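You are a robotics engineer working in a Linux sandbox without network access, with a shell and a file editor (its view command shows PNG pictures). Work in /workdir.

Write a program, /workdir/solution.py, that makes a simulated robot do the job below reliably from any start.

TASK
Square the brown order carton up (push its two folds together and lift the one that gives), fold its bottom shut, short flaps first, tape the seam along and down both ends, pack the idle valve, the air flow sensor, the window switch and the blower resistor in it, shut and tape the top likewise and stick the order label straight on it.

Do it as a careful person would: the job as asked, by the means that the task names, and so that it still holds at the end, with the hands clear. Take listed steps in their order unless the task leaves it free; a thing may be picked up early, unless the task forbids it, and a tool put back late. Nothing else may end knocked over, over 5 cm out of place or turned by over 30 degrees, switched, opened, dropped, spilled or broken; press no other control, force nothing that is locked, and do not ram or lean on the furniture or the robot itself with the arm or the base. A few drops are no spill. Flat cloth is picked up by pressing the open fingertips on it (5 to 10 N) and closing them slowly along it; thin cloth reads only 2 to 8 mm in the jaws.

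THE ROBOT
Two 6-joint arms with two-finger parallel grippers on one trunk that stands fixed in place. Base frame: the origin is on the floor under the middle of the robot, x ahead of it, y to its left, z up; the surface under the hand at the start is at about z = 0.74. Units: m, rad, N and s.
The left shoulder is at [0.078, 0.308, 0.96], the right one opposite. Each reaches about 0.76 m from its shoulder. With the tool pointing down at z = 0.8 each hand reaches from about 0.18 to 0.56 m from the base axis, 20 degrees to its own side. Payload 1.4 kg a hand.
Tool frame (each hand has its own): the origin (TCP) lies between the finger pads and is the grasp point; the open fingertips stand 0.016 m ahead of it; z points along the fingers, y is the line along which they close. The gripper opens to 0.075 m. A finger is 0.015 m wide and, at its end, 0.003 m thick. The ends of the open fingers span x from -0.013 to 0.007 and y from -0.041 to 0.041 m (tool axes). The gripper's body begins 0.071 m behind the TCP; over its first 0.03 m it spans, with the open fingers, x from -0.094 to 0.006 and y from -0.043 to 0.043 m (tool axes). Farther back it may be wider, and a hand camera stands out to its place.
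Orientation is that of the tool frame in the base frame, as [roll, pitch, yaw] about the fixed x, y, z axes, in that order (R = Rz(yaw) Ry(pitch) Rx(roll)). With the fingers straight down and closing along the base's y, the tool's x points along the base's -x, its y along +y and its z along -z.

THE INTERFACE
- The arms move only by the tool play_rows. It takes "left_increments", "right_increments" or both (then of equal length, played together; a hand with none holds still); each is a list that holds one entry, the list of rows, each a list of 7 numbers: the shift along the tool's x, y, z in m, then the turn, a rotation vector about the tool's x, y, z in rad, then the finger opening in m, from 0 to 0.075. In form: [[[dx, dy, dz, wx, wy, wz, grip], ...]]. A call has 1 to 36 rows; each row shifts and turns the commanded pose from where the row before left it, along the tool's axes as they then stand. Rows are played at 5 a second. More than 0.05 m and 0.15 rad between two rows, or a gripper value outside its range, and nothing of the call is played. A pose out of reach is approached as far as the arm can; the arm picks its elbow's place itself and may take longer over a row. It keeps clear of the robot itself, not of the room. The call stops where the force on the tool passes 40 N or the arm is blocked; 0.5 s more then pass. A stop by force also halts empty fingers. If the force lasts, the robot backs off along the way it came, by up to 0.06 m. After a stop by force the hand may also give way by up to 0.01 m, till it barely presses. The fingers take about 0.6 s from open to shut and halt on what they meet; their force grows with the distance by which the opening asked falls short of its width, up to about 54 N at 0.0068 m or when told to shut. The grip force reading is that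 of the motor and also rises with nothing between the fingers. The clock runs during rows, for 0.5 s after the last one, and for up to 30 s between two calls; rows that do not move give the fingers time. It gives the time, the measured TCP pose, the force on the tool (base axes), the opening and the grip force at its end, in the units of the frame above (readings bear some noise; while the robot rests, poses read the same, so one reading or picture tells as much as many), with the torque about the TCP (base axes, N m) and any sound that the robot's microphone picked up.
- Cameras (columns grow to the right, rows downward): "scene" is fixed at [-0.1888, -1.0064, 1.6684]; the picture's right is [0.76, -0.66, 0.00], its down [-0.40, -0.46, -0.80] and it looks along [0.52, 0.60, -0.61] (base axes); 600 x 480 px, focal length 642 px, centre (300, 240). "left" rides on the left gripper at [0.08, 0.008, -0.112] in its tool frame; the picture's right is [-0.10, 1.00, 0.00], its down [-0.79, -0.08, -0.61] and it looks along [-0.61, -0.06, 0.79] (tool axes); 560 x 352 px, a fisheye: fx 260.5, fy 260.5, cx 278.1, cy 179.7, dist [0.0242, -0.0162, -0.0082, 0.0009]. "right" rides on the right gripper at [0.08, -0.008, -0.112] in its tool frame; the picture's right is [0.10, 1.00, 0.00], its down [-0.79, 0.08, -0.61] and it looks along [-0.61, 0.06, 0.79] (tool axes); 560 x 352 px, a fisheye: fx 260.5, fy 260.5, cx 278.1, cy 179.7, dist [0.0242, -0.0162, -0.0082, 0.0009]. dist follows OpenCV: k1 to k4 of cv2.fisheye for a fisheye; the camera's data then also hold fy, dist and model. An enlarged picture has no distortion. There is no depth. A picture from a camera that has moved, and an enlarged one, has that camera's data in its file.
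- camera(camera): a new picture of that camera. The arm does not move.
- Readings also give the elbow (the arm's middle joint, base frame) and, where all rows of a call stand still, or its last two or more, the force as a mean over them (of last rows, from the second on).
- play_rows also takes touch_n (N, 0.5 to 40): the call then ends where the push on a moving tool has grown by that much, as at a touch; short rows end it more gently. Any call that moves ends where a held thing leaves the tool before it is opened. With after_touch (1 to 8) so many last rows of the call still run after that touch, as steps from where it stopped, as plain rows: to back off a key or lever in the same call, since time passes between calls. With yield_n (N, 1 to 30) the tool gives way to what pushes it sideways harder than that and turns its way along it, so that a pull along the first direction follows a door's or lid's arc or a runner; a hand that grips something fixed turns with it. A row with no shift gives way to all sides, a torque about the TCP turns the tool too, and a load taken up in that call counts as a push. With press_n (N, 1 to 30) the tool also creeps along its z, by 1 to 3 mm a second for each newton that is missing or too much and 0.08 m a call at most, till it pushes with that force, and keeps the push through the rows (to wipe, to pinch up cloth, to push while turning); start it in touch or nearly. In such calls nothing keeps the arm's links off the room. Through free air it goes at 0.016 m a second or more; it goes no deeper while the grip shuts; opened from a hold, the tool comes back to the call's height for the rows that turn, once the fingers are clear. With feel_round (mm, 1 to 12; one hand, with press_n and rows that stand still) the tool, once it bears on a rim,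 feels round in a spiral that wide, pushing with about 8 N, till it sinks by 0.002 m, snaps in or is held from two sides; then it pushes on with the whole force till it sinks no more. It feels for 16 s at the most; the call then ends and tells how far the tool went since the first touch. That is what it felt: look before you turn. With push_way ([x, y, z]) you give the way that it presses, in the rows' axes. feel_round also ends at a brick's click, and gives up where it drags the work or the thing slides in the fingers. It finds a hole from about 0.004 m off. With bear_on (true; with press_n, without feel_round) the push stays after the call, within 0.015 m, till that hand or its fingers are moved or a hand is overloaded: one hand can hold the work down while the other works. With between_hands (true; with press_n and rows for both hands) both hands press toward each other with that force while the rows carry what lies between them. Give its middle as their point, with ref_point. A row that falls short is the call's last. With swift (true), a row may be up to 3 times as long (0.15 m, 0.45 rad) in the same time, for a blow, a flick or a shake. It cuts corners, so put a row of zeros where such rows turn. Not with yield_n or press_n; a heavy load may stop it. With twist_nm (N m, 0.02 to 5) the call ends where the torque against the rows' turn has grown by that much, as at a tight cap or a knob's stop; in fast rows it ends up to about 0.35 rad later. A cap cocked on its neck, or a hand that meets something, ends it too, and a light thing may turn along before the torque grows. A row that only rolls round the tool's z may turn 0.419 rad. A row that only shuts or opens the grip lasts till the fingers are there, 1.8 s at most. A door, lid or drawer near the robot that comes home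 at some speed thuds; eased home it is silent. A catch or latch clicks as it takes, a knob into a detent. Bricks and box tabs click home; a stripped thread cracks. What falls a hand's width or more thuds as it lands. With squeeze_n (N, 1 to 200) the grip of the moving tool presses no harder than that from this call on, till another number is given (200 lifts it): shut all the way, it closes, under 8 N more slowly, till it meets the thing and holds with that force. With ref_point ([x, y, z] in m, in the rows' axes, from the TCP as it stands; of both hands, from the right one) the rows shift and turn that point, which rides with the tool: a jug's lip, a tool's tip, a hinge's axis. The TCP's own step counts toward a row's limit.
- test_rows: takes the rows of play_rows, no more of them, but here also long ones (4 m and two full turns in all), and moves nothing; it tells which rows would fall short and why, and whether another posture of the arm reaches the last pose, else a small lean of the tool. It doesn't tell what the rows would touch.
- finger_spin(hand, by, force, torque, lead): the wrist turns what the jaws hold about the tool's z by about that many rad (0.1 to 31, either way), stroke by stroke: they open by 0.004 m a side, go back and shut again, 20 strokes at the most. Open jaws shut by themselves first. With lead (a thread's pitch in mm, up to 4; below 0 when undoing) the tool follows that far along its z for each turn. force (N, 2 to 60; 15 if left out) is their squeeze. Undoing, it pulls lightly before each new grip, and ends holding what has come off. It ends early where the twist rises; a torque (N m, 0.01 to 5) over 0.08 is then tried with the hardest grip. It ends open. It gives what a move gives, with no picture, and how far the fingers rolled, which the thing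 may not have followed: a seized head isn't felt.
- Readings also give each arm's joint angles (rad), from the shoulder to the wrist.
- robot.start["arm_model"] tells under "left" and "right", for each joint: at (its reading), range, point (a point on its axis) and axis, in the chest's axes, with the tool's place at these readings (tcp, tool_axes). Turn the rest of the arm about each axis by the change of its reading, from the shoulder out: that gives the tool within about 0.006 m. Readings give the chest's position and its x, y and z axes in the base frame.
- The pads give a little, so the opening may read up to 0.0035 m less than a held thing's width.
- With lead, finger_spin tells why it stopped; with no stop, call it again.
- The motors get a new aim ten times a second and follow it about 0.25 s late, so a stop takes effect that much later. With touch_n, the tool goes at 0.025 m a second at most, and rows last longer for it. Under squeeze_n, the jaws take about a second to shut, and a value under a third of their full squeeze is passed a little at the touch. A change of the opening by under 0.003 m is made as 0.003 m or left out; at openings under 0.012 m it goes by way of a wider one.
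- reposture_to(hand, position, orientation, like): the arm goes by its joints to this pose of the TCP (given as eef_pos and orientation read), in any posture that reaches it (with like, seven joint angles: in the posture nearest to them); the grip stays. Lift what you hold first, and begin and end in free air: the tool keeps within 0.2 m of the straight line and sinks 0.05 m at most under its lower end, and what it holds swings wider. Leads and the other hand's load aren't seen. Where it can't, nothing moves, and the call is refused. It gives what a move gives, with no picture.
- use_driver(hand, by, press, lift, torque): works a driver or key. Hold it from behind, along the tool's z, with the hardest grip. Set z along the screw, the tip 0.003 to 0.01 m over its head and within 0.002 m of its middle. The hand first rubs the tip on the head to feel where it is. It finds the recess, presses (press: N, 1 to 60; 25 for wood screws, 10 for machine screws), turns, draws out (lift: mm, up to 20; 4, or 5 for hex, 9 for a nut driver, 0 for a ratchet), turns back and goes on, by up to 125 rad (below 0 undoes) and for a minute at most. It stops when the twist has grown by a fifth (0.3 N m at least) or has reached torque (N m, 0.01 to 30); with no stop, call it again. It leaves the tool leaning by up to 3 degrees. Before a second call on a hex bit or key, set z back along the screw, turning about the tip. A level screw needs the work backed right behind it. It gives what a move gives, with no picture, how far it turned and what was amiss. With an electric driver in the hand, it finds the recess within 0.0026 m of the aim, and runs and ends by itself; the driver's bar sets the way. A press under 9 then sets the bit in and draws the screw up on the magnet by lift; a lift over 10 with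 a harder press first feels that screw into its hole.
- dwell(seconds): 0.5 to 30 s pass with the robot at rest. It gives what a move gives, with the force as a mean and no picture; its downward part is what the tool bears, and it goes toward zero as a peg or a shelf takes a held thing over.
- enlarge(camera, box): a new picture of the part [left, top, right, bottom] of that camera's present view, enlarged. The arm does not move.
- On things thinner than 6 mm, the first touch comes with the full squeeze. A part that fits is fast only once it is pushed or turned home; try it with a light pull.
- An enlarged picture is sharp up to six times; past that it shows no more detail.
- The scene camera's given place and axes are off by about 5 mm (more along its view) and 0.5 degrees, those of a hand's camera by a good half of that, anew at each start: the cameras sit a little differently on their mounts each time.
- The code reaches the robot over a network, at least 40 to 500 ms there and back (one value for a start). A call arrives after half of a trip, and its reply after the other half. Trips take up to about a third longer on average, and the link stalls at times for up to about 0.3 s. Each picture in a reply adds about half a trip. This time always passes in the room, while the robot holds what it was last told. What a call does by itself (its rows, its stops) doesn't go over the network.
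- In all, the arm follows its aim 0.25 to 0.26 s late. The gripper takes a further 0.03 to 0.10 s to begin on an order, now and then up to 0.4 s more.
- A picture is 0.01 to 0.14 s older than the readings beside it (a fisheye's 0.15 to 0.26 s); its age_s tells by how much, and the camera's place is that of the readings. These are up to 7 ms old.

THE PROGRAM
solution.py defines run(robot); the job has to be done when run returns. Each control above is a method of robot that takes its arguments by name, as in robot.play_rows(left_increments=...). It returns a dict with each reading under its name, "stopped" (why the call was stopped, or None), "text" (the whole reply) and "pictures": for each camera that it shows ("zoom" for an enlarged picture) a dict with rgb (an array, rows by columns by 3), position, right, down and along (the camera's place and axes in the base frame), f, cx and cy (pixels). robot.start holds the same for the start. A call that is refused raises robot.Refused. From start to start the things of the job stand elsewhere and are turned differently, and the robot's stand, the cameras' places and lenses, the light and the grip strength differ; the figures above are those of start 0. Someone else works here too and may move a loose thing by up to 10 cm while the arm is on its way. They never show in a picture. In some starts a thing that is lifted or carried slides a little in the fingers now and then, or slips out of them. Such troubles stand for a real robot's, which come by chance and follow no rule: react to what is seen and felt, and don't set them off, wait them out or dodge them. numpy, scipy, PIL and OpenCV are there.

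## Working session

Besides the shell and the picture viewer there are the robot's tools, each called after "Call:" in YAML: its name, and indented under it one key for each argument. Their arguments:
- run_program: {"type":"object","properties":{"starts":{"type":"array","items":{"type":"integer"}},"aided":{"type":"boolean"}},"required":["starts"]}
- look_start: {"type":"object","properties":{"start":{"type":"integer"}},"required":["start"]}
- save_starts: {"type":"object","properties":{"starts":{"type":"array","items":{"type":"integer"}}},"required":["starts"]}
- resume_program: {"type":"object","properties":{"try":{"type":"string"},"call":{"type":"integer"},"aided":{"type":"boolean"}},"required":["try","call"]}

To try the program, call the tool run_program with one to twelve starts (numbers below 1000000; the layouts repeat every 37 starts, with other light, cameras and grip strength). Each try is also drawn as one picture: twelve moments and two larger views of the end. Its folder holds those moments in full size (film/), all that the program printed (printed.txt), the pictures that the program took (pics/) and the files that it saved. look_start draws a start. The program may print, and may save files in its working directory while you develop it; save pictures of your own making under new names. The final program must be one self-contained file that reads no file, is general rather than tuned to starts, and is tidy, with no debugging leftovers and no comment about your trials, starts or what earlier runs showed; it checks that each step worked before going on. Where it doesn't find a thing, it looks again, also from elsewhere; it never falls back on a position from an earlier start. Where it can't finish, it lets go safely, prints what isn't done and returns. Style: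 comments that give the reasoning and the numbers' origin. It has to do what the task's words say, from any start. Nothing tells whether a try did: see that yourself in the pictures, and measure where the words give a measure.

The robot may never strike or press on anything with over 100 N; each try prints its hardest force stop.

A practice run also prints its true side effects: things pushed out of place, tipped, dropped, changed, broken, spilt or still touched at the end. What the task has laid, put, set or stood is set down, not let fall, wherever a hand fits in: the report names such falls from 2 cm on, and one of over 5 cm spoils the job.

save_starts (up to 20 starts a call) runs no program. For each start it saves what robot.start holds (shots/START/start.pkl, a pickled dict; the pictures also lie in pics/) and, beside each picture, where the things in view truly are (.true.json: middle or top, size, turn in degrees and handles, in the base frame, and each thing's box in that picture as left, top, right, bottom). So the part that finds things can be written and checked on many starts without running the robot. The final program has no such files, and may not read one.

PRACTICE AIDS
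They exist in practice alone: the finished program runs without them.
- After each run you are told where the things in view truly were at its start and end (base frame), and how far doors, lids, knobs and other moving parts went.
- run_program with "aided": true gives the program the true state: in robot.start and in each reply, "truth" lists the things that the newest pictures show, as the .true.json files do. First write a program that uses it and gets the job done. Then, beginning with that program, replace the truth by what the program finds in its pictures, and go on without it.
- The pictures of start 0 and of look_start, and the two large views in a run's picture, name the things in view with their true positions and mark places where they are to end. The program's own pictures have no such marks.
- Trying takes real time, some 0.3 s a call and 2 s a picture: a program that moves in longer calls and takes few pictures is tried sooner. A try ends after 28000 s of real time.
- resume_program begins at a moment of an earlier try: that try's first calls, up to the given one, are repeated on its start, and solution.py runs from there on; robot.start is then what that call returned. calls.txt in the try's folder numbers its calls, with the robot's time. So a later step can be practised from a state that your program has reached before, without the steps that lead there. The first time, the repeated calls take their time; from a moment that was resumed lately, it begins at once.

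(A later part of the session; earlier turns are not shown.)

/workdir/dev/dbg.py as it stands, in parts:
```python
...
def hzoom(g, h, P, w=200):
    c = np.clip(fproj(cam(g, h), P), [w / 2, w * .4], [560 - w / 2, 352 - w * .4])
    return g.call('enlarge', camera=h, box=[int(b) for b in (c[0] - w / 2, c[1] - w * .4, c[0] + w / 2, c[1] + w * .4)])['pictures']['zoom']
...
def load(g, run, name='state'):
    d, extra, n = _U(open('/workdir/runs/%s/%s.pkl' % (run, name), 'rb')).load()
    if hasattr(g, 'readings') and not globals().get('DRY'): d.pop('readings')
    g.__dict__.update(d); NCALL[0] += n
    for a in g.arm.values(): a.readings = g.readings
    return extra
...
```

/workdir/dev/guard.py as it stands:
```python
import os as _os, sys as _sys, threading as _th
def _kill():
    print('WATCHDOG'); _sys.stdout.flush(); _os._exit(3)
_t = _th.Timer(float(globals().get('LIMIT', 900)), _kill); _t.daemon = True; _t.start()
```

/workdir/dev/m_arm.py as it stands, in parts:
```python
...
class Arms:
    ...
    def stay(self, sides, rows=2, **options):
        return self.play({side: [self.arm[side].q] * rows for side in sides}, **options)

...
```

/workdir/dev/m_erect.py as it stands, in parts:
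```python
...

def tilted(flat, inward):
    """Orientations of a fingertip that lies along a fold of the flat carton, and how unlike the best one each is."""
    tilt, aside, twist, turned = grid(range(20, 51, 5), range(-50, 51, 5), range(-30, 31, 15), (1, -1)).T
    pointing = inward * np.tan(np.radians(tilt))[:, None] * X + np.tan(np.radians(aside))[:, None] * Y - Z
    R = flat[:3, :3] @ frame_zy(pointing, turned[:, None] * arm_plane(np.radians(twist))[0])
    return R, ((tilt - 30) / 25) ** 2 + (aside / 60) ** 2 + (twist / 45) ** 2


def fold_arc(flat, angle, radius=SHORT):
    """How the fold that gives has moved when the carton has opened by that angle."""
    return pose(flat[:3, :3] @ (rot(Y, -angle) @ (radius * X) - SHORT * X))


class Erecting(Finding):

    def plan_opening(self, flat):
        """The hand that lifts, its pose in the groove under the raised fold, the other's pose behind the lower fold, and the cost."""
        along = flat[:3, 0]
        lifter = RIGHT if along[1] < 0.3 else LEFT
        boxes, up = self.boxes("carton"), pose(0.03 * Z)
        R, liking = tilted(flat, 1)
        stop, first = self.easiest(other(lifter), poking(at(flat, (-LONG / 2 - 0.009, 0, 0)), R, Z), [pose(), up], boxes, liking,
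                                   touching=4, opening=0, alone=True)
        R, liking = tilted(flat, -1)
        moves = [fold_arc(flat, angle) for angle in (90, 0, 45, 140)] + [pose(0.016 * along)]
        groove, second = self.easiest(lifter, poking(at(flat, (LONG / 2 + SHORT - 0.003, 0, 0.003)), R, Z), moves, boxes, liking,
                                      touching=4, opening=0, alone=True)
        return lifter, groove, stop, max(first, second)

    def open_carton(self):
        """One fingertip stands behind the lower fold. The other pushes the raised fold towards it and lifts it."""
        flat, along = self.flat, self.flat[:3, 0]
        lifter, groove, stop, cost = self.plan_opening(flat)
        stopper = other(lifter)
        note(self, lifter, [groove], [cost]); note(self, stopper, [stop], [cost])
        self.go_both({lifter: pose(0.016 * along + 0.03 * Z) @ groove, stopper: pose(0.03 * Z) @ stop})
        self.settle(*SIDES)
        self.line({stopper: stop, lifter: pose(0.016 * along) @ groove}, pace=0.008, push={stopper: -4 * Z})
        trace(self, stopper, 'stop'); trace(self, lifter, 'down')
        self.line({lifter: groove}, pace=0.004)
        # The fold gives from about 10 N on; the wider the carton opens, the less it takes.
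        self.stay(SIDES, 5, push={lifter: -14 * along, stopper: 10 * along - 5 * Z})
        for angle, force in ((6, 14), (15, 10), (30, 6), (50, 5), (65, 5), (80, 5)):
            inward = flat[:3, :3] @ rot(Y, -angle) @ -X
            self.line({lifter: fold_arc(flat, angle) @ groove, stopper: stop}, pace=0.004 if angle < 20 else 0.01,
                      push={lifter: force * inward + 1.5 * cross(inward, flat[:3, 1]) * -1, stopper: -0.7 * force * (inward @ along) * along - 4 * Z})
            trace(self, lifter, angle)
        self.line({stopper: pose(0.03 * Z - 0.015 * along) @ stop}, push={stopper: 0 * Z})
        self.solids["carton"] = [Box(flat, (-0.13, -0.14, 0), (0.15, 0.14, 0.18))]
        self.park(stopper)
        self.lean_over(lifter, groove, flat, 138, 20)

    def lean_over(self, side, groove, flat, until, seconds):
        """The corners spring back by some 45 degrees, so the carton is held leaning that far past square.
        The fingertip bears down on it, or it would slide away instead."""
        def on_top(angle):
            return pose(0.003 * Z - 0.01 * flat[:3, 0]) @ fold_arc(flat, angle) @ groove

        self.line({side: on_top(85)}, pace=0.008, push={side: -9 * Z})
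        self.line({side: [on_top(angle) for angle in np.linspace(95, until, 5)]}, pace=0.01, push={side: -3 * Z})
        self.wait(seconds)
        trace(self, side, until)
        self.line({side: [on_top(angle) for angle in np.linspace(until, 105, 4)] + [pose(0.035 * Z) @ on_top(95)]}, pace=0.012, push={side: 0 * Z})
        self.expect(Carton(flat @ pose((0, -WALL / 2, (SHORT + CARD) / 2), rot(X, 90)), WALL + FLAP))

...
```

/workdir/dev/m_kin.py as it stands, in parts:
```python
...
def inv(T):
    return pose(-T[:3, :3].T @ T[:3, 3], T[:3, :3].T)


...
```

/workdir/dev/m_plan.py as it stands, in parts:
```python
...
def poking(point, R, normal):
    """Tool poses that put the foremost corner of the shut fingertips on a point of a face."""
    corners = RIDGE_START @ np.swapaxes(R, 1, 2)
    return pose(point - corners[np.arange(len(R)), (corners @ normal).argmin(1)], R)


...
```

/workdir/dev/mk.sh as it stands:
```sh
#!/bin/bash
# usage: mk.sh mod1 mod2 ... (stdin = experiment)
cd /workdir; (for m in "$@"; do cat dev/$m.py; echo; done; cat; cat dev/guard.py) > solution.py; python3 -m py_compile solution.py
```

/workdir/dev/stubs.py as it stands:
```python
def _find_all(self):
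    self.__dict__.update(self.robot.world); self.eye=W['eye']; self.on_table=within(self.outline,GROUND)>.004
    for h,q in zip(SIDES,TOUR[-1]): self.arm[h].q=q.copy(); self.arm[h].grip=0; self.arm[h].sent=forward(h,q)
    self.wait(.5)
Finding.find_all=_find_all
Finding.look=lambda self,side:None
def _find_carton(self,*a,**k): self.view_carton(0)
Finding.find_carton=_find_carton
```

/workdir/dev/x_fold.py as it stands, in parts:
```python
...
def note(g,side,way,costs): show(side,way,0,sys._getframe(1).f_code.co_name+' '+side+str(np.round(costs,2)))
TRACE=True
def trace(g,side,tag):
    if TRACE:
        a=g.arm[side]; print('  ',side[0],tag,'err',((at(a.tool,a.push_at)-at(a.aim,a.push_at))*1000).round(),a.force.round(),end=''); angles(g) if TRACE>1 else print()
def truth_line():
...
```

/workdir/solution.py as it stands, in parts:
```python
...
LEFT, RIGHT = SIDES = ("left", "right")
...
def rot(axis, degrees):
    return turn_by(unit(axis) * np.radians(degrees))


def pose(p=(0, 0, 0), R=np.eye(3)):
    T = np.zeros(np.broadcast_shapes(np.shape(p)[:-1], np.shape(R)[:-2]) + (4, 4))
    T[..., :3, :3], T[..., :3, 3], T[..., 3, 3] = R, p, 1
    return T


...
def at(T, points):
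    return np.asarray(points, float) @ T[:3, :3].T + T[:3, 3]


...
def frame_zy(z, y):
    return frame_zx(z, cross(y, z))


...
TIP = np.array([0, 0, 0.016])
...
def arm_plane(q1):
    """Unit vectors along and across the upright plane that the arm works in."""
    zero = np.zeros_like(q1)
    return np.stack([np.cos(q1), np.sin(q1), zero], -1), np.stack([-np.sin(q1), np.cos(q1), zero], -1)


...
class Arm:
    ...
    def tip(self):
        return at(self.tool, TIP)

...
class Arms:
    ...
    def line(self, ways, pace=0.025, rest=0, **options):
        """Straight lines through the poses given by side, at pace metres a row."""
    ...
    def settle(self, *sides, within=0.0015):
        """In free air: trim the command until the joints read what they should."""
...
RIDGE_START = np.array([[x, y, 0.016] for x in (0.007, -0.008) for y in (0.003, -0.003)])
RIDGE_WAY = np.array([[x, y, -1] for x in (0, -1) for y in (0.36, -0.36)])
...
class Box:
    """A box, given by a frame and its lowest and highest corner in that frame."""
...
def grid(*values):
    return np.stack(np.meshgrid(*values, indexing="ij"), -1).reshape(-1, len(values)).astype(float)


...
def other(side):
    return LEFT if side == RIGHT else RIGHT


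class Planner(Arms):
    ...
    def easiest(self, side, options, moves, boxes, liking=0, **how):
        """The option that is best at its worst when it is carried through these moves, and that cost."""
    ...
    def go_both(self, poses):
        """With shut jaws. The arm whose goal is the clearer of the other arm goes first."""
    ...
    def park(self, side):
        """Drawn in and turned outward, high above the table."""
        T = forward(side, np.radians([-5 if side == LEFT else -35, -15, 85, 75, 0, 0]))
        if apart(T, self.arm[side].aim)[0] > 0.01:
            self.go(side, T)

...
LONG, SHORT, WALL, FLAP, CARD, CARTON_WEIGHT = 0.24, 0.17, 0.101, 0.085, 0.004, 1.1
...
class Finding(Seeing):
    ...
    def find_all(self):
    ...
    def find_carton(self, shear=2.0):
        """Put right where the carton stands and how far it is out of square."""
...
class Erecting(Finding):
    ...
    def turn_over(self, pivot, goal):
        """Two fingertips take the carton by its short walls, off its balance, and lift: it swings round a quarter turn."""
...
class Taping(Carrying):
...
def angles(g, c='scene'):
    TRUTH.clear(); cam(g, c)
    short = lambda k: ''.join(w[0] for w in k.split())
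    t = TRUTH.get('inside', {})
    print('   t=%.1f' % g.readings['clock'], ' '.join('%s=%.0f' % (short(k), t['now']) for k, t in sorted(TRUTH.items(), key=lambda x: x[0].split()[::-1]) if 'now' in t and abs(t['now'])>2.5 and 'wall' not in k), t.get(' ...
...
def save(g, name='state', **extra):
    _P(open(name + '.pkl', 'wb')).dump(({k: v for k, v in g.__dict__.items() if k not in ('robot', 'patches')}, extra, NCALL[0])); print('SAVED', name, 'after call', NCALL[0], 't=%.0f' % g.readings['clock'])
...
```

```bash
cd /workdir && python3 - <<'E'
s=open('dev/m_erect.py').read()
a=s.index("def tilted("); b=s.index("def fold_arc")
s=s[:a]+'''FOLDS = np.array([[-LONG / 2, 0, 0.003], [LONG / 2 + SHORT, 0, 0.009]])     # the lower and the raised one, in the flat carton's frame


def prodding(flat, fold):
    """Tool poses with one corner of the shut fingertips on a fold, and how unlike the best one each is. The carton
    gapes by 2 degrees, which gives a push only 3.5 mm of leverage; a blunt contact beside the hinge takes that away."""
    inward = -np.sign(fold[0])
    tilt, aside, twist, turned = grid(range(20, 51, 5), range(-50, 51, 5), range(-40, 41, 10), (1, -1)).T
    pointing = inward * np.tan(np.radians(tilt))[:, None] * X + np.tan(np.radians(aside))[:, None] * Y - Z
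    R = frame_zy(pointing, turned[:, None] * arm_plane(np.radians(twist))[0])
    corners = RIDGE_START @ np.swapaxes(R, 1, 2)
    corners = np.take_along_axis(corners, np.argsort(-inward * corners[..., :1], 1), 1)
    behind = np.concatenate([corners[:, 1:] - corners[:, :1], RIDGE_WAY @ np.swapaxes(R, 1, 2)], 1)
    sharp = np.degrees(np.arctan2(-inward * behind[..., 0], np.abs(behind[..., 2]))).min(1)
    below = -np.minimum(behind[:, :3, 2].min(1), 0)
    liking = (np.maximum(15 - sharp, 0) / 10) ** 2 + (aside / 90) ** 2 + (twist / 70) ** 2 + ((below - 0.003) / 0.0015) ** 2
    return (flat @ pose(fold - corners[:, 0], R))[liking < 2], liking[liking < 2]


'''+s[b:]
a=s.index("    def plan_opening"); b=s.index("    def lean_over")
s=s[:a]+'''    def plan_opening(self, flat):
        """The hand that lifts, its pose on the raised fold, the other's pose on the lower fold, and the cost."""
        along = flat[:3, 0]
        lifter = RIGHT if along[1] < 0.3 else LEFT
        boxes, how = self.boxes("carton"), dict(touching=4, opening=0, alone=True)
        options, liking = prodding(flat, FOLDS[0])
        stop, first = self.easiest(other(lifter), options, [pose(-0.008 * along), pose(0.03 * Z - 0.015 * along)], boxes, liking, **how)
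        options, liking = prodding(flat, FOLDS[1])
        moves = [fold_arc(flat, angle) for angle in (90, 45, 140)] + [pose(0.012 * along)]
        lift, second = self.easiest(lifter, options, moves, boxes, liking, **how)
        return lifter, lift, stop, max(first, second)

    def open_carton(self, higher=0.0):
        """One fingertip stands behind the lower fold. The other pushes the raised fold towards it and lifts it.
        Tells whether the fold gave."""
        along = self.flat[:3, 0]
        flat = pose(-0.005 * along) @ self.flat            # where it will lie once it is pushed up to the first fingertip
        lifter, lift, stop, cost = self.plan_opening(flat)
        stopper = other(lifter)
        note(self, lifter, [lift], [cost]); note(self, stopper, [stop], [cost])

        def offset(side):
            return (self.arm[side].tip - at(self.arm[side].aim, TIP)) @ flat[:3, :3]

        def push(angle, force):
            """Gives how much farther apart the fingertips stay than the folds would be."""
            inward = flat[:3, :3] @ rot(Y, -0.45 * angle) @ -X
            self.line({lifter: fold_arc(flat, angle) @ lift, stopper: stop}, pace=0.004 if angle < 20 else 0.01, rest=3 * (angle < 10),
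                      push={lifter: force * inward, stopper: 0.65 * force * along - (1 + 0.2 * force) * Z})
            trace(self, stopper, angle, 1); trace(self, lifter, angle)
            return offset(lifter)[0] - offset(stopper)[0]

        self.go_both({lifter: pose(0.017 * along + 0.03 * Z) @ lift, stopper: pose(0.03 * Z) @ stop})
        self.settle(*SIDES)
        self.line({stopper: stop, lifter: pose(0.017 * along) @ lift}, pace=0.006, push={stopper: -Z})
        # The fold is 8 mm thick, and the joints' friction throws the tip off by half of that as it sets off sideways.
        height = higher
        for back in (0.014, 0.011, 0.008, 0.005, 0.002):
            height += 0.5 * (higher - self.arm[lifter].tip[2] + at(lift, TIP)[2])
            self.line({lifter: pose(back * along + height * Z) @ lift}, pace=0.003, rest=1)
        gave = push(0, 6) > -0.015
        if gave:
            for angle, force in ((0, 11), (6, 13), (7, 21), (16, 15)):
                push(angle, force)
            # At 40 degrees the folds are 0.024 nearer to each other than if the carton had risen flat.
            gave = abs(push(40, 7)) < 0.014
        if not gave:
            self.line({lifter: pose(0.004 * Z) @ lift, stopper: stop}, pace=0.008, push={lifter: -2 * along, stopper: -Z})
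            self.line({lifter: [pose(0.015 * along + z * Z) @ lift for z in (0.004, 0.04)], stopper: [stop, pose(0.04 * Z) @ stop]},
                      pace=0.008, push=dict.fromkeys(SIDES, 0 * Z))
            return False
        for angle in (60, 80):
            push(angle, 6)
        self.line({stopper: pose(0.03 * Z - 0.01 * along) @ stop, lifter: fold_arc(flat, 85) @ lift}, pace=0.008, push={stopper: 0 * Z, lifter: -9 * Z})
        self.solids["carton"] = [Box(flat, (-0.12, -0.14, 0), (0.15, 0.14, 0.18))]
        self.park(stopper)
        self.lean_over(lifter, lift, flat, 138, 20)
        return True

'''+s[b:]
open('dev/m_erect.py','w').write(s)
s=open('dev/x_fold.py').read()
s=s.replace("def trace(g,side,tag):","def trace(g,side,tag,short=0):").replace("angles(g) if TRACE>1 else print()","None if short else angles(g) if TRACE>1 else print()")
open('dev/x_fold.py','w').write(s)
E
sed -n '/^def run/,/^import/p' runs/014_start12/solution.py | head -20; cut -c1-200 runs/014_start12/printed.txt | sed 's/[a-z]*f=-\?0 //g; s/None//g' | paste - - - | head -20; for r in 020 021 022; do sed -n '/^def run/,/^import/p' runs/${r}_start12/solution.py | head -14;  cut -c1-200 runs/${r}_start12/printed.txt | sed 's/[a-z]*f=-\?0 //g; s/None//g' | head -12; done
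```

```text
def run(robot):
    g=Rig(robot); C=g.load('/workdir/runs/012_start12/state.pkl')['C']; u,v=C[:3,0],C[:3,1]
    tp=lambda h:(at(inv(C),at(g.meas(h),[0,0,.016]))*1000).round(1)
    RR=frame_zy(-u-Z*.9+v*.6,-u); RL=frame_zy(u-Z*.7+.7*v,-Z-u)
    arc=lambda a,r=.17:tip(at(C,[.112+r*np.cos(np.radians(a)),0,.004+r*np.sin(np.radians(a))]),RR)
    g.go(right=[arc(70),arc(90)],left=tip(at(C,[-.128,0.005,.003]),RL),step=.01,push={'right':0*u});angles(g)
    for a in (105,115,125,135):
        g.go(right=[arc(b) for b in np.linspace(75,a,5)],step=.01);print(a,tp('right'),g.force('right'));angles(g)
        g.go(right=[arc(b,.175) for b in np.linspace(a,65,5)],step=.01);angles(g)
    g.save(C=C)
import os as _os, sys as _sys, threading as _th
   t=29.1 bw=93 lw=87 rw=87 [0.463, 0.028, 0.743] -79.0 0	105 [ 70.3   2.4 174.9] [-0.4 -2.4  3.3]	   t=33.1 bw=77 lw=103 rw=103 [0.464, 0.027, 0.744] -80.0 1
   t=37.2 bw=118 lw=62 rw=62 [0.465, 0.026, 0.743] -80.0 0	115 [ 37.2   1.3 163.5] [-0.5 -0.9  3.4]	   t=41.1 bw=65 lw=115 rw=115 [0.465, 0.026, 0.744] -80.0 1
   t=45.2 bw=117 lw=63 rw=63 [0.465, 0.025, 0.743] -80.0 0	125 [ 16.6   4.3 149.3] [ 0.3 -1.6  3.9]	   t=49.9 bw=53 lw=127 rw=127 [0.469, 0.02, 0.746] -79.0 2
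   t=54.8 bw=115 lw=65 rw=65 [0.469, 0.02, 0.743] -79.0 0	135 [  6.5   9.7 136. ] [-1.2 -7.9  7.7]	   t=60.3 bw=45 lw=135 rw=135 [0.481, 0.015, 0.749] -76.0 3
   t=66.0 bw=112 lw=68 rw=68 [0.473, 0.015, 0.743] -78.0 0	SAVED state.pkl after call 18	
def run(robot):
    g=Arms(robot); R=g.arm['right']; L=g.arm['left']
    cam(g,'right'); print(TRUTH.get('red tape gun'))
    G=pose([0.554,-0.42,0.77],rot(Z,20)); H=grasp_T(55); T=G@H
    Rl=frame_zy([1,-1.2,-2],X+Y)
    g.line({'right':pose([0,0,.1])@T,'left':held_at([.42,.07,.85],Rl)},grip={'right':.05})
    g.line({'right':T,'left':held_at([.42,.07,.755],Rl)},pace=.01); g.settle('right'); rep(g,'right')
    g.set_grip('right',0,6); rep(g,'right'); gunerr(g,H,'grasp')
    R.weight=4.5; R.weight_at=at(inv(H),[.01,0,0]); R.push_at=at(inv(H),ROLLER)
    g.line({'right':pose([0,0,.12])@T,'left':L.aim},push={'left':-10*Z},pace=.01,rest=2);rep(g,'right','up');gunerr(g,H,'up')
    g.line({'right':pose([0,0,.07])@T},pace=.01,rest=2);rep(g,'right','down');gunerr(g,H,'down')
    t=rot(Z,-168)@X; p=np.array([.55,-.08,.765])
    P=lambda s,z,a=25: gun_pose(p+s*t+z*Z,t,a)@H
    g.line({'right':P(0,.05)},rest=2);rep(g,'right');g.settle('right');rep(g,'right');gunerr(g,H,'over')

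 right t=10.5 aim [ 0.5216 -0.4504  0.7539] err mm [-0.4 -0.   1.2] dq [-0.  -0.1 -0.2  0.5  0.1 -0.1] F [ 0.9  0.1 -2.2] gap 0.0499 0.0
 right t=12.5 aim [ 0.5216 -0.4504  0.7539] err mm [-0.4 -0.   1.4] dq [-0.  -0.2 -0.2  0.5  0.   0.1] F [ 0.4  0.6 -0.4] gap 0.0218 58.2
    grasp true-read centre [-1.  1. -1.] handle [1. 2. 2.] []
up right t=15.9 aim [ 0.7036 -0.4188  0.89  ] err mm [-0.9  0.6  0.2] dq [-0.  -0.3  0.5 -0.3  0.1  0.1] F [ 0.   0.4 -7.8] gap 0.0218 58.0
    up true-read centre [-1.  0. -2.] handle [-1.  1.  1.] []
down right t=18.2 aim [ 0.7036 -0.4188  0.84  ] err mm [ 1.6 -0.3  8. ] dq [-0.  -0.7 -0.1  0.1  0.1  0. ] F [-0.4  0.6 -1.9] gap 0.0218 57.9
    down true-read centre [-1.  0. -0.] handle [-0.  1.  3.] []
 right t=23.3 aim [ 0.55  -0.08   0.815] err mm [ 1.6 -0.5  0.5] dq [ 0.4 -0.3  0.  -0.3 -1.   0.3] F [ 7.8 -1.5 -2.8] gap 0.0218 57.9
 right t=26.2 aim [ 0.55  -0.08   0.815] err mm [0.  0.3 1.6] dq [-0.1  0.1 -0.4  0.5  0.2 -0.3] F [ 0.6  0.3 -2. ] gap 0.0218 58.1
    over true-read centre [-3.  3. -4.] handle [-3.  2. -4.] []
press right t=28.9 aim [ 0.55  -0.08   0.765] err mm [-0.5 -0.6  2.7] dq [-0.1 -0.7  0.8 -0.4  0.2  0. ] F [0.1 1.  5.5] gap 0.0218 57.7
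def run(robot):
    g=Arms(robot); e=load(g,'020_start12'); H=e['H']; R=g.arm['right']; L=g.arm['left']
    def look(): zoomat(g,at(R.tool,R.push_at)+[.03,0,0],130)
    for az,p,a,F in ((-168,[.50,-.10,.765],25,15),(-175,[.46,-.14,.765],-5,12),(-165,[.52,-.16,.765],55,12)):
        t=rot(Z,az)@X; p=np.array(p)
        P=lambda s,z,a=a: gun_pose(p+s*t+z*Z,t,a)@H
        g.line({'right':P(0,.04)},rest=1)
        g.line({'right':P(0,0)},pace=.01,rest=2,push={'right':-F*Z});rep(g,'right','press');g.wait(1)
        g.line({'right':P(.07,0)},pace=.005,rest=2);rep(g,'right','lay');look()
        g.line({'right':P(.08,.03)},pace=.005,rest=2,push={'right':0*Z});rep(g,'right','lift');look()
        print(list(TRUTH))
import os as _os, sys as _sys, threading as _th
press right t=47.4 aim [ 0.5   -0.1    0.765] err mm [-8.4  0.  -0.5] dq [-0.2 -0.4  0.8  0.5  0.4  0.6] F [-0.4 -2.2 15.6] gap 0.0218 58.0
lay right t=53.0 aim [ 0.4315 -0.1146  0.765 ] err mm [ 8.2 -1.7  0.1] dq [-0.2 -0.2  0.7 -2.1 -0.1 -0.3] F [4.7 0.1 7.7] gap 0.0218 57.8
lift right t=55.5 aim [ 0.4217 -0.1166  0.795 ] err mm [-8.2 -3.1 -2.7] dq [-0.2 -0.6  1.   0.8 -0.3 -0.3] F [ 0.  1. -7.] gap 0.0218 58.2
['idle valve', 'inside', 'air flow sensor', 'window switch', 'blower resistor', 'order label', 'left wall', 'left bottom flap', 'red tape gun', 'front bottom flap', 'left top flap', 'front top flap', 
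press right t=59.6 aim [ 0.46  -0.14   0.765] err mm [-0.5 -0.8  3.1] dq [-0.4 -0.3  0.2  0.4  0.5 -0.3] F [ 2.  -1.1 12.1] gap 0.0218 57.9
lay right t=64.9 aim [ 0.3903 -0.1461  0.765 ] err mm [30.1  3.8  3.4] dq [-0.1 -0.7 -0.5 -3.5  1.1 -1.7] F [6.1 0.4 7.5] gap 0.0218 58.5
lift right t=67.4 aim [ 0.3803 -0.147   0.795 ] err mm [-1.3 -6.7 -5.8] dq [-0.1 -0.1  0.6 -0.1 -1.4 -1.4] F [ 0.7 -0.7 -6.9] gap 0.0218 57.5
['idle valve', 'inside', 'air flow sensor', 'window switch', 'blower resistor', 'order label', 'left wall', 'left bottom flap', 'red tape gun', 'front bottom flap', 'left top flap', 'front top flap', 
press right t=72.2 aim [ 0.52  -0.16   0.765] err mm [-10.7   2.2  -3.6] dq [-0.4  0.1  1.   1.1  0.8 -0.5] F [-1.2  2.1  9.4] gap 0.0218 57.8
lay right t=77.8 aim [ 0.4524 -0.1781  0.765 ] err mm [-5.5  1.3 -2. ] dq [-0.1 -0.1  0.5  0.2  0.3  0.9] F [4.7 0.4 3.2] gap 0.0218 58.0
lift right t=80.3 aim [ 0.4427 -0.1807  0.795 ] err mm [-2.4 -5.1 -5.8] dq [-0.2  0.2 -0.6  1.  -1.7 -0.2] F [-0.2  1.4 -6.4] gap 0.0218 58.0
['idle valve', 'inside', 'air flow sensor', 'window switch', 'blower resistor', 'order label', 'left wall', 'left bottom flap', 'red tape gun', 'front bottom flap', 'left top flap', 'front top flap', 
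def run(robot):
    g=Arms(robot); R=g.arm['right']; L=g.arm['left']; NCALL[0]+=42
    cmd=pickle.load(open('/workdir/runs/017_start12/state.pkl','rb'))[0]
    for h in SIDES: g.arm[h].sent=cmd[h]
    B=box_true(g); u,v=B[:3,0],B[:3,2]; zt=.744
    c=B[:3,3]+.02*Z
    RR=frame_zy(-u*np.cos(.6)+v*np.sin(.6),Z)
    if RR[0,0]>0: RR=RR@rot(Z,180)
    RL=frame_zy(u-Z*1.2+.35*v,-u)
    g.line({'right':[held_at(c+.2*u+.12*Z,R.aim[:3,:3]),held_at(c+.2*u+.06*Z,RR),held_at(c+.15*u,RR)],'left':[held_at(c-.16*u+.14*Z,RL)]*2+[held_at(c-.145*u,RL)]},grip={'right':.06,'left':0})
    g.line({'right':held_at(c+.124*u,RR),'left':held_at(c-.124*u,RL)},pace=.005); rep(g,'right');rep(g,'left');box_true(g)
    g.stay(SIDES,5,push={'right':-6*u,'left':6*u}); rep(g,'right');rep(g,'left');box_true(g)
    goal=np.array([.40,-.10,zt+.165])
    def P(t,dz=0):
   t=79.9 btf=-1 ltf=1 bw=86 lw=94 rw=94
      box [0.4694 0.0319 0.8297] x [ 0.09 -1.    0.01] yaw -84.8 z [ 1.    0.09 -0.  ] n 9 res 4.0
 right t=87.8 aim [ 0.4805 -0.0916  0.8445] err mm [-0.7 -2.9 -6.7] dq [-0.4  0.8 -0.1  0.6  0.3  0.1] F [ 0.5 -1.6  3.3] gap 0.0597 0.1
 left t=87.8 aim [0.4581 0.1553 0.8486] err mm [-6.1  0.8 -6.5] dq [ 0.   0.4  0.9  0.1 -0.   0.3] F [-1.4  0.7  1. ] gap 0.0 42.6
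   t=87.8 fbf=1 btf=-1 ltf=1 bw=87 lw=93 rw=93
      box [0.4701 0.0343 0.8294] x [ 0.09 -1.    0.02] yaw -84.6 z [ 1.    0.09 -0.  ] n 11 res 4.3
 right t=89.7 aim [ 0.4805 -0.0916  0.8445] err mm [-1.3 -0.1 -6.7] dq [ 0.   0.9 -0.1  0.4 -0.   0.2] F [ 1.  -7.1  3.9] gap 0.0597 0.0
 left t=89.7 aim [0.4581 0.1553 0.8486] err mm [-5.8 -1.9 -5.8] dq [-0.3  0.3  0.9 -0.2 -0.  -0.2] F [-2.6  6.2  1.5] gap 0.0 42.9
   t=89.7 fbf=1 btf=-1 ltf=1 bw=89 lw=91 rw=91
      box [0.4707 0.0342 0.8296] x [ 0.1 -1.   0. ] yaw -84.5 z [1.  0.1 0. ] n 10 res 2.6
 right t=91.8 aim [ 0.4808 -0.0916  0.9108] err mm [-0.2 -0.4 -0.2] dq [-0.   0.1  0.2 -0.4 -0.1  0.2] F [ 3.3 -5.9 -4.1] gap 0.0597 0.2
 left t=91.8 aim [0.4581 0.1553 0.9086] err mm [ 1.2 -1.7 -3.1] dq [-0.3  0.1  0.6 -1.4  0.2 -0.2] F [-0.4  5.1 -3.9] gap 0.0 42.5
```

```bash
cd /workdir && for r in 017; do sed -n '/^def run/,/^import/p' runs/${r}_start12/solution.py | head -14;  cut -c1-200 runs/${r}_start12/printed.txt | sed 's/[a-z]*f=-\?[01] //g; s/None//g; s/[br]w=[0-9]* //g' | paste - - - - - | head -12; done
cat > tmp/run.py <<'E'
def run(robot):
    global TRACE
    TRACE=2
    g=Taping(robot); g.find_all(); save(g,'found'); print('parts',[b.frame[:2,3].round(2).tolist() for b in g.solids['parts']])
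    if not g.open_carton(): return
    g.find_carton(6); save(g,'open')
    c=g.carton; goal=pose((*(c.middle+.01*c.frame[:3,2])[:2],g.table+c.height),c.frame[:3,:3]@rot(X,-90))
    g.turn_over((0,0,-.019),goal); g.find_carton(4); save(g,'up')
E
dev/mk.sh $(cat dev/mods) < tmp/run.py && OVER=1.5 python3 dev/dry.py all | grep -v ':  => ok' | sed 's/(sim.*//; s/, open_cL [0-9.]*//' | paste -sd' '
```

```text
def run(robot):
    g=Rig(robot); C=g.load('/workdir/runs/012_start12/state.pkl')['C']; u,v=C[:3,0],C[:3,1]
    tp=lambda h:(at(inv(C),at(g.meas(h),[0,0,.016]))*1000).round(1)
    RR=frame_zy(-u-Z*1.3+v*.6,-u)
    arc=lambda a,r=.172:tip(at(C,[.108+r*np.cos(np.radians(a)),0,.006+r*np.sin(np.radians(a))]),RR)
    g.go(right=[arc(70,.165),arc(90)],step=.01,push={'right':-5*Z-u});angles(g)
    RL=g.aim['left'][:3,:3]
    g.go(left=[tip(at(C,[-.14,0,.03]),RL),tip(at(C,[-.2,-.06,.09]),RL),tip(at(C,[-.3,-.1,.2]),RL)]);angles(g)
    g.go(right=[arc(105),arc(120),arc(135)],step=.01,push={'right':-4*Z-u});angles(g);print(tp('right'),g.force('right'))
    g.go(right=[arc(145)],step=.01);angles(g);print(tp('right'),g.force('right'))
    g.take(robot.dwell(seconds=30));angles(g)
    g.go(right=[arc(130,.18)],step=.01,push={'right':0*u})
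    for a in (110,95,80,65): g.go(right=arc(a,.178),step=.01);angles(g)
    g.go(right=arc(55,.25),step=.01);angles(g)
   t=29.1 lw=88 [0.465, 0.025, 0.743] -79.0 0	   t=32.5 lw=88 [0.465, 0.025, 0.743] -79.0 0	   t=36.2 btf=-2 lw=135 [0.468, 0.014, 0.743] -82.0 0	[ -2.   -8.7 128.3] [-3.8 -8.6 10.6]	   t=37.6 btf=-6 lw=135 [0.471, 0.023, 0.743] -83.0 0
[-11.5  -4.9 126.9] [ -7.2 -15.2  19.3]	   t=68.3 btf=-8 lw=135 [0.472, 0.027, 0.743] -84.0 0	   t=72.0 lw=112 [0.47, 0.025, 0.743] -85.0 0	   t=73.7 lw=96 [0.47, 0.025, 0.743] -85.0 0	   t=75.5 lw=94 [0.47, 0.025, 0.743] -85.0 0
   t=77.2 lw=94 [0.47, 0.025, 0.743] -85.0 0	   t=79.8 lw=94 [0.47, 0.025, 0.743] -85.0 0	SAVED state.pkl after call 21		
0: open_cR 4.7 => ok  2: open_cR 21.5 => ok  4: open_cR 1.9 => ok  9: open_cR 7.5 => ok  10: open_cR 189.4 => FAILED the right arm cannot reach in open_carton>go_both>go  15: open_cR 3.2 => ok  16: open_cR 107.8 => FAILED the right arm cannot reach in open_carton>go_both>go  17: open_cR 3.2 => ok  20: open_cR 23.7 => ok  21: open_cR 1.8 => ok  22: open_cR 3.3 => ok  23: open_cR 609.3 => FAILED the right arm cannot reach in open_carton>go_both>go  24: open_cR 2.9 => ok  25: open_cR 119.2 => FAILED the left arm cannot reach in open_carton>go_both>go  26: open_cR 7.4 => ok  29: open_cR 4.1 => ok  35: open_cR 1.7 => ok  36: open_cR 11.0 => FAILED the right arm cannot reach in open_carton>go_both>go 
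```

```bash
cd /workdir && sed -i 's/self.lean_over(lifter, lift, flat, 138, 20)/self.lean_over(lifter, lift, flat, 136, 25)/; s/for angle in (90, 45, 140)/for angle in (90, 45, 136)/' dev/m_erect.py && dev/mk.sh $(cat dev/mods) < tmp/run.py && python3 dev/dry.py 1 8 30 -v
```

```text
1: [found], open_cR 0.6, open_cL 0.6, [open], turn_oL 0.0, [up] => ok (sim 143 cpu 1)
8: [found], open_cR 0.6, open_cL 0.6, [open], turn_oL 0.0, [up] => ok (sim 146 cpu 1)
30: [found], open_cR 0.4, open_cL 0.4, [open], turn_oL 0.0, [up] => ok (sim 141 cpu 2)
```

Call:
run_program:
  starts: [1,30]
  aided: true

```text
start 1: the program crashed; ended at 132 s after 64 calls; force stops 0; side effects: none; picture: runs/057_start1/film.png
truly, at the start (base frame, m): brown order carton middle [0.459, -0.215, 0.743], turned -92.0 degrees; idle valve middle [0.513, 0.012, 0.759], turned -91.0 degrees; brown order carton inside top [0.414, -0.214, 0.829], turned -92.0 degrees; air flow sensor middle [0.324, -0.033, 0.754], turned 9.0 degrees; window switch middle [0.33, 0.112, 0.756], turned 68.0 degrees; blower resistor middle [0.428, 0.127, 0.756], turned 120.0 degrees; order label middle [0.618, 0.024, 0.816], turned -92.0 degrees; brown order carton left bottom flap middle [0.37, -0.177, 0.749], turned to 0.0 degrees (shut 90.0, open 0.0); brown order carton front bottom flap middle [0.365, -0.212, 0.743], turned to 0.0 degrees (shut 90.0, open 0.0); brown order carton left wall middle [0.46, -0.18, 0.749], turned to 2.0 degrees (shut 90.0, open 0.0); brown order carton back bottom flap middle [0.359, -0.382, 0.752], turned to 0.0 degrees (shut 90.0, open 0.0); brown order carton back wall middle [0.452, -0.385, 0.752], turned to 178.0 degrees (shut 90.0, open 0.0); brown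 order carton right bottom flap middle [0.361, -0.417, 0.746], turned to -0.0 degrees (shut 90.0, open 0.0); brown order carton left top flap middle [0.55, -0.184, 0.749], turned to 0.0 degrees (shut 90.0, open 0.0); brown order carton front top flap middle [0.553, -0.219, 0.743], turned to 0.0 degrees (shut 90.0, open 0.0); brown order carton right wall middle [0.451, -0.421, 0.746], turned to 2.0 degrees (shut 90.0, open 0.0)
truly, at the end (base frame, m): brown order carton middle [0.469, 0.044, 0.77], turned -101.0 degrees; idle valve middle [0.528, 0.166, 0.759], turned -86.0 degrees; brown order carton inside top [0.428, 0.043, 0.859], turned -101.0 degrees; air flow sensor middle [0.319, -0.015, 0.754], turned 31.0 degrees; window switch middle [0.33, 0.112, 0.756], turned 68.0 degrees; order label middle [0.684, 0.165, 0.816], turned -151.0 degrees; brown order carton left wall middle [0.476, 0.077, 0.78], turned to 2.0 degrees (shut 90.0, open 0.0); brown order carton left bottom flap middle [0.388, 0.094, 0.786], turned to -1.6 degrees (shut 90.0, open 0.0); brown order carton front bottom flap middle [0.377, 0.061, 0.776], turned to 2.1 degrees (shut 90.0, open 0.0); brown order carton left top flap middle [0.564, 0.061, 0.776], turned to -0.0 degrees (shut 90.0, open 0.0); brown order carton front top flap middle [0.561, 0.027, 0.765], turned to 0.2 degrees (shut 90.0, open 0.0); brown order carton back wall middle [0.438, -0.123, 0.763], turned to 178.0 degrees (shut 90.0, open 0.0); brown order carton back bottom flap middle [0.345, -0.106, 0.768], turned to 0.6 degrees (shut 90.0, open 0.0); brown order carton right bottom flap middle [0.342, -0.141, 0.757], turned to -0.6 degrees (shut 90.0, open 0.0); brown order carton back top flap middle [0.53, -0.141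, 0.759], turned to -0.5 degrees (shut 90.0, open 0.0); brown order carton right wall middle [0.431, -0.157, 0.753], turned to 2.0 degrees (shut 90.0, open 0.0)
truly, parts that move: brown order carton left bottom flap turns from 90 (shut) to 0 (open) degrees: 0 at the start, -1.6 to 0 on the way, -1.6 at the end; brown order carton front bottom flap turns from 90 (shut) to 0 (open) degrees: 0 at the start, 0 to 2.1 on the way, 2.1 at the end; brown order carton left wall turns from 90 (shut) to 0 (open) degrees: 2 at the start, 2 to 2.1 on the way, 2 at the end; brown order carton back bottom flap turns from 90 (shut) to 0 (open) degrees: 0 at the start, 0 to 0.6 on the way, 0.6 at the end; brown order carton back wall turns from 90 (shut) to 0 (open) degrees: 178 at the start, 177.9 to 178 on the way, 178 at the end; brown order carton right bottom flap turns from 90 (shut) to 0 (open) degrees: -0 at the start, -0.6 to -0 on the way, -0.6 at the end; brown order carton left top flap turns from 90 (shut) to 0 (open) degrees: 0 at the start, 0 to 1.3 on the way, -0 at the end; brown order carton front top flap turns from 90 (shut) to 0 (open) degrees: 0 at the start, -1 to 0.2 on the way, 0.2 at the end
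SAVED found after call 22 t=39
parts [[0.51, 0.02], [0.32, 0.12], [0.42, 0.13], [0.32, -0.03]]
open_carton right[1.03] [(16, 49, -37)]
open_carton left[1.03] [(38, -14, -44)]
   l 0 err [-7.  4.  0.] [-3.  9.  8.]   r 0 err [-4. 10. -2.] [  2. -10.  -2.]   t=69.0  [0.415, -0.204, 0.829] -92.0
   l 0 err [-7.  2.  1.] [-3. 11. 10.]   r 0 err [-5. 12. -2.] [  0. -11.  -2.]   t=70.5  [0.415, -0.204, 0.829] -92.0
   l 6 err [-8.  2.  1.] [-1. 12. 10.]   r 6 err [-5. 13. -1.] [  1. -15.  -3.]   t=72.7  [0.415, -0.2, 0.835] -93.0
   l 7 err [-8.  0.  1.] [-2. 16. 13.]   r 7 err [-8. 17. -2.] [  1. -22.  -2.]   t=74.2  [0.415, -0.199, 0.836] -93.0
   l 16 err [-8.  1.  1.] [-2. 14. 11.]   r 16 err [-8. 11. -4.] [  1. -18.  -1.]   t=76.3  [0.414, -0.193, 0.842] -93.0
   l 40 err [-7.  3.  1.] [-2.  8.  9.]   r 40 err [  1. -10.   1.] [  2. -13.   0.]   t=78.5  [0.417, -0.176, 0.859] -92.0
   l 60 err [-7.  3.  1.] [-4.  8.  8.]   r 60 err [ 13. -37.  11.] [  1. -14.   5.]   t=80.4  [0.42, -0.162, 0.87] -90.0
   l 80 err [-7.  3.  1.] [-2.  9.  8.]   r 80 err [ 34. -67.  33.] [  1. -17.   8.]   t=82.2  [0.424, -0.149, 0.878] -86.0
   r 136 err [-26. -29. -35.] [-2. -6.  3.]   t=118.8  [0.471, 0.065, 0.896] -100.0
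  box [ 0.455 -0.042  0.763] yaw -103.9 z [ 0.98 -0.2  -0.07]
  seen [58] t=122 match 0.712 [ 0.348 -0.024  0.823] yaw -74.9 shear 64.0 moved [-109.  181.] | true  [-107.   18.   60.] 29.0
  box [ 0.448 -0.052  0.75 ] yaw -109.2 z [ 0.94 -0.21 -0.28]
  seen [61] t=127 match 0.782 [ 0.368 -0.03   0.823] yaw -101.2 shear 84.5 moved [-88. 176.] | true  [-80.  22.  73.] 8.0
  box [ 0.448 -0.035  0.744] yaw -112.0 z [ 0.95 -0.14 -0.27]
  seen [64] t=131 match 0.745 [ 0.353 -0.032  0.823] yaw -96.6 shear 47.8 moved [-103.  174.] | true  [-95.   3.  79.] 15.4
Traceback (most recent call last):
  File "solution.py", line 1560, in run
    g.find_carton(6); save(g,'open')
    ~~~~~~~~~~~~~^^^
  File "solution.py", line 982, in find_carton
    raise Failed("the carton does not stand as it should")
<run_path>.Failed: the carton does not stand as it should

start 30: the program crashed; ended at 135 s after 64 calls; force stops 0; side effects: none; picture: runs/057_start30/film.png
truly, at the start (base frame, m): brown order carton middle [0.443, -0.031, 0.751], turned -74.0 degrees; idle valve middle [0.505, 0.176, 0.767], turned 6.0 degrees; brown order carton inside top [0.4, -0.044, 0.838], turned -74.0 degrees; air flow sensor middle [0.359, 0.157, 0.762], turned 101.0 degrees; window switch middle [0.435, 0.275, 0.765], turned 8.0 degrees; blower resistor middle [0.329, 0.39, 0.764], turned 59.0 degrees; order label middle [0.571, 0.306, 0.824], turned -73.0 degrees; brown order carton left bottom flap middle [0.347, -0.023, 0.758], turned to 0.0 degrees (shut 90.0, open 0.0); brown order carton front bottom flap middle [0.353, -0.058, 0.751], turned to 0.0 degrees (shut 90.0, open 0.0); brown order carton left wall middle [0.433, 0.002, 0.758], turned to 2.0 degrees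 (shut 90.0, open 0.0); brown order carton back bottom flap middle [0.401, -0.221, 0.761], turned to 0.0 degrees (shut 90.0, open 0.0); brown order carton left top flap middle [0.52, 0.028, 0.758], turned to 0.0 degrees (shut 90.0, open 0.0); brown order carton back wall middle [0.491, -0.194, 0.761], turned to 178.0 degrees (shut 90.0, open 0.0); label feeder middle [0.596, 0.314, 0.787], turned -73.0 degrees; brown order carton front top flap middle [0.533, -0.005, 0.751], turned to 0.0 degrees (shut 90.0, open 0.0); brown order carton back top flap middle [0.581, -0.168, 0.761], turned to 0.0 degrees (shut 90.0, open 0.0)
truly, at the end (base frame, m): brown order carton middle [0.421, 0.118, 0.779], turned -80.0 degrees; brown order carton inside top [0.377, 0.1, 0.865], turned -80.0 degrees; window switch middle [0.435, 0.275, 0.765], turned 8.0 degrees; blower resistor middle [0.329, 0.39, 0.764], turned 59.0 degrees; order label middle [0.571, 0.306, 0.824], turned -73.0 degrees; brown order carton left wall middle [0.415, 0.151, 0.79], turned to 2.0 degrees (shut 90.0, open 0.0); brown order carton left bottom flap middle [0.327, 0.136, 0.788], turned to 0.4 degrees (shut 90.0, open 0.0); brown order carton back bottom flap middle [0.359, -0.066, 0.768], turned to -1.0 degrees (shut 90.0, open 0.0); brown order carton back wall middle [0.451, -0.05, 0.77], turned to 178.0 degrees (shut 90.0, open 0.0); brown order carton front bottom flap middle [0.329, 0.101, 0.777], turned to -0.2 degrees (shut 90.0, open 0.0); brown order carton left top flap middle [0.504, 0.167, 0.792], turned to 0.6 degrees (shut 90.0, open 0.0); brown order carton front top flap middle [0.514, 0.134, 0.782], turned to -0.3 degrees (shut 90.0, open 0.0); brown order carton back top flap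 middle [0.543, -0.034, 0.772], turned to -0.4 degrees (shut 90.0, open 0.0)
truly, parts that move: brown order carton left bottom flap turns from 90 (shut) to 0 (open) degrees: 0 at the start, 0 to 0.4 on the way, 0.4 at the end; brown order carton front bottom flap turns from 90 (shut) to 0 (open) degrees: 0 at the start, -0.2 to 0 on the way, -0.2 at the end; brown order carton left wall turns from 90 (shut) to 0 (open) degrees: 2 at the start, 2 to 2 on the way, 2 at the end; brown order carton back bottom flap turns from 90 (shut) to 0 (open) degrees: 0 at the start, -1 to 0 on the way, -1 at the end; brown order carton left top flap turns from 90 (shut) to 0 (open) degrees: 0 at the start, 0 to 0.6 on the way, 0.6 at the end; brown order carton back wall turns from 90 (shut) to 0 (open) degrees: 178 at the start, 178 to 178 on the way, 178 at the end; brown order carton front top flap turns from 90 (shut) to 0 (open) degrees: 0 at the start, -0.3 to 0 on the way, -0.3 at the end; brown order carton back top flap turns from 90 (shut) to 0 (open) degrees: 0 at the start, -0.4 to 0 on the way, -0.4 at the end
SAVED found after call 22 t=42
parts [[0.51, 0.17], [0.44, 0.28], [0.33, 0.39], [0.36, 0.16]]
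open_carton right[0.35] [(15, 48, -28)]
open_carton left[0.35] [(21, -22, -47)]
   l 0 err [-9.  2.  2.] [-4.  7. 12.]   r 0 err [-5.  8. -3.] [ 6. -6. -2.]   t=70.6  [0.398, -0.033, 0.838] -74.0
   l 0 err [-9.  2.  3.] [-5. 11. 12.]   r 0 err [-7. 10. -3.] [  8. -11.  -2.]   t=72.2  [0.397, -0.033, 0.838] -74.0
   l 6 err [-9.  2.  3.] [-6. 13. 15.]   r 6 err [-9. 11. -5.] [  8. -13.  -2.]   t=74.6  [0.396, -0.03, 0.842] -74.0
   l 7 err [-9.  0.  3.] [-7. 17. 16.]   r 7 err [-10.  13.  -5.] [ 10. -19.  -2.]   t=76.1  [0.396, -0.029, 0.843] -74.0
   l 16 err [-9.  1.  3.] [-7. 15. 15.]   r 16 err [-10.   7.  -7.] [  6. -14.  -1.]   t=78.5  [0.393, -0.024, 0.85] -75.0
   l 40 err [-8.  2.  2.] [-5.  9. 12.]   r 40 err [ 3. -5. -1.] [  6. -10.   0.]   t=80.9  [0.39, -0.004, 0.869] -73.0
   l 60 err [-8.  3.  2.] [-5.  8. 13.]   r 60 err [ 26. -24.   9.] [  9. -11.   4.]   t=82.8  [0.389, 0.011, 0.88] -71.0
   l 80 err [-8.  3.  2.] [-5.  8. 13.]   r 80 err [ 55. -45.  32.] [  9. -15.   9.]   t=84.8  [0.388, 0.026, 0.888] -67.0
   >> [51] heard: thud
   r 136 err [-11.  -9. -20.] [ 2. -0.  2.]   t=120.9  [0.377, 0.1, 0.865] -80.0
  box [0.434 0.052 0.736] yaw -77.6 z [0.98 0.17 0.03]
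  seen [58] t=125 match 0.723 [0.375 0.026 0.827] yaw -88.3 shear 96.9 moved [-70.  54.] | true  [-59. -26.  90.] -10.7
  box [0.434 0.052 0.736] yaw -77.6 z [0.98 0.17 0.03]
  seen [61] t=129 match 0.699 [ 0.341 -0.051  0.827] yaw -82.8 shear 6.1 moved [-103.  -23.] | true  [ -93. -102.   90.] -5.3
  box [0.434 0.052 0.736] yaw -77.6 z [0.98 0.17 0.03]
  seen [64] t=135 match 0.779 [ 0.376 -0.008  0.827] yaw -76.8 shear 44.4 moved [-69.  20.] | true  [-58. -60.  90.] 0.8
Traceback (most recent call last):
  File "solution.py", line 1560, in run
    g.find_carton(6); save(g,'open')
    ~~~~~~~~~~~~~^^^
  File "solution.py", line 982, in find_carton
    raise Failed("the carton does not stand as it should")
<run_path>.Failed: the carton does not stand as it should
```

```bash
cd /workdir && cat > tmp/run.py <<'E'
def run(robot):
    g=Taping(robot); load(g,'052_start12','found'); flat=g.flat; u=flat[:3,0]
    def att(inward,tilt,aside): return flat[:3,:3]@frame_zy(inward*np.tan(np.radians(tilt))*X+np.tan(np.radians(aside))*Y-Z,-X)
    def P(x,z,R): return poking(at(flat,(x,0,z)),R[None],Z)[0]
    def tp(h): c=at(inv(flat)@g.arm[h].tool,RIDGE_START); return (c[c[:,2].argmin()]*1000).round(1)
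    RL=att(1,25,10)
    g.go_both({LEFT:P(.08,.04,RL),RIGHT:P(.305,.025,att(-1,30,3))}); g.line({LEFT:P(.08,.013,RL)},pace=.005); g.stay([LEFT],5,push={LEFT:-14*Z}); print(tp(LEFT)); angles(g,'right')
    for tilt in (30,47):
        RR=att(-1,tilt,3); print('tilt',tilt)
        g.line({RIGHT:P(.31,.015,RR)}); g.line({RIGHT:P(.31,-.002,RR)},pace=.003); print('table',tp(RIGHT))
        for h in np.arange(-.001,.0135,.0013):
            g.line({RIGHT:[P(.305,h,RR),P(.299,h,RR)]},pace=.003,push={RIGHT:0*u}); a=tp(RIGHT)
            g.line({RIGHT:P(.287,h,RR)},pace=.003,rest=1); b=tp(RIGHT)
            g.stay([RIGHT],3,push={RIGHT:-3*u}); print('%.1f: %.1f,%.1f > %.1f,%.1f'%(a[2],*b[::2],*tp(RIGHT)[::2]),end=' | ')
            if tp(RIGHT)[0]<278 and h>.005: break
        g.line({RIGHT:P(.31,.015,RR)},push={RIGHT:0*u}); print()
    hzoom(g,RIGHT,at(flat,(.29,-.05,.01)),40);hzoom(g,RIGHT,at(flat,(.29,.05,.01)),40)
E
dev/mk.sh $(cat dev/mods) < tmp/run.py && python3 dev/dry.py 12
```

```text
12:  => FAILED the right arm cannot reach in line (sim 127 cpu 0)
```

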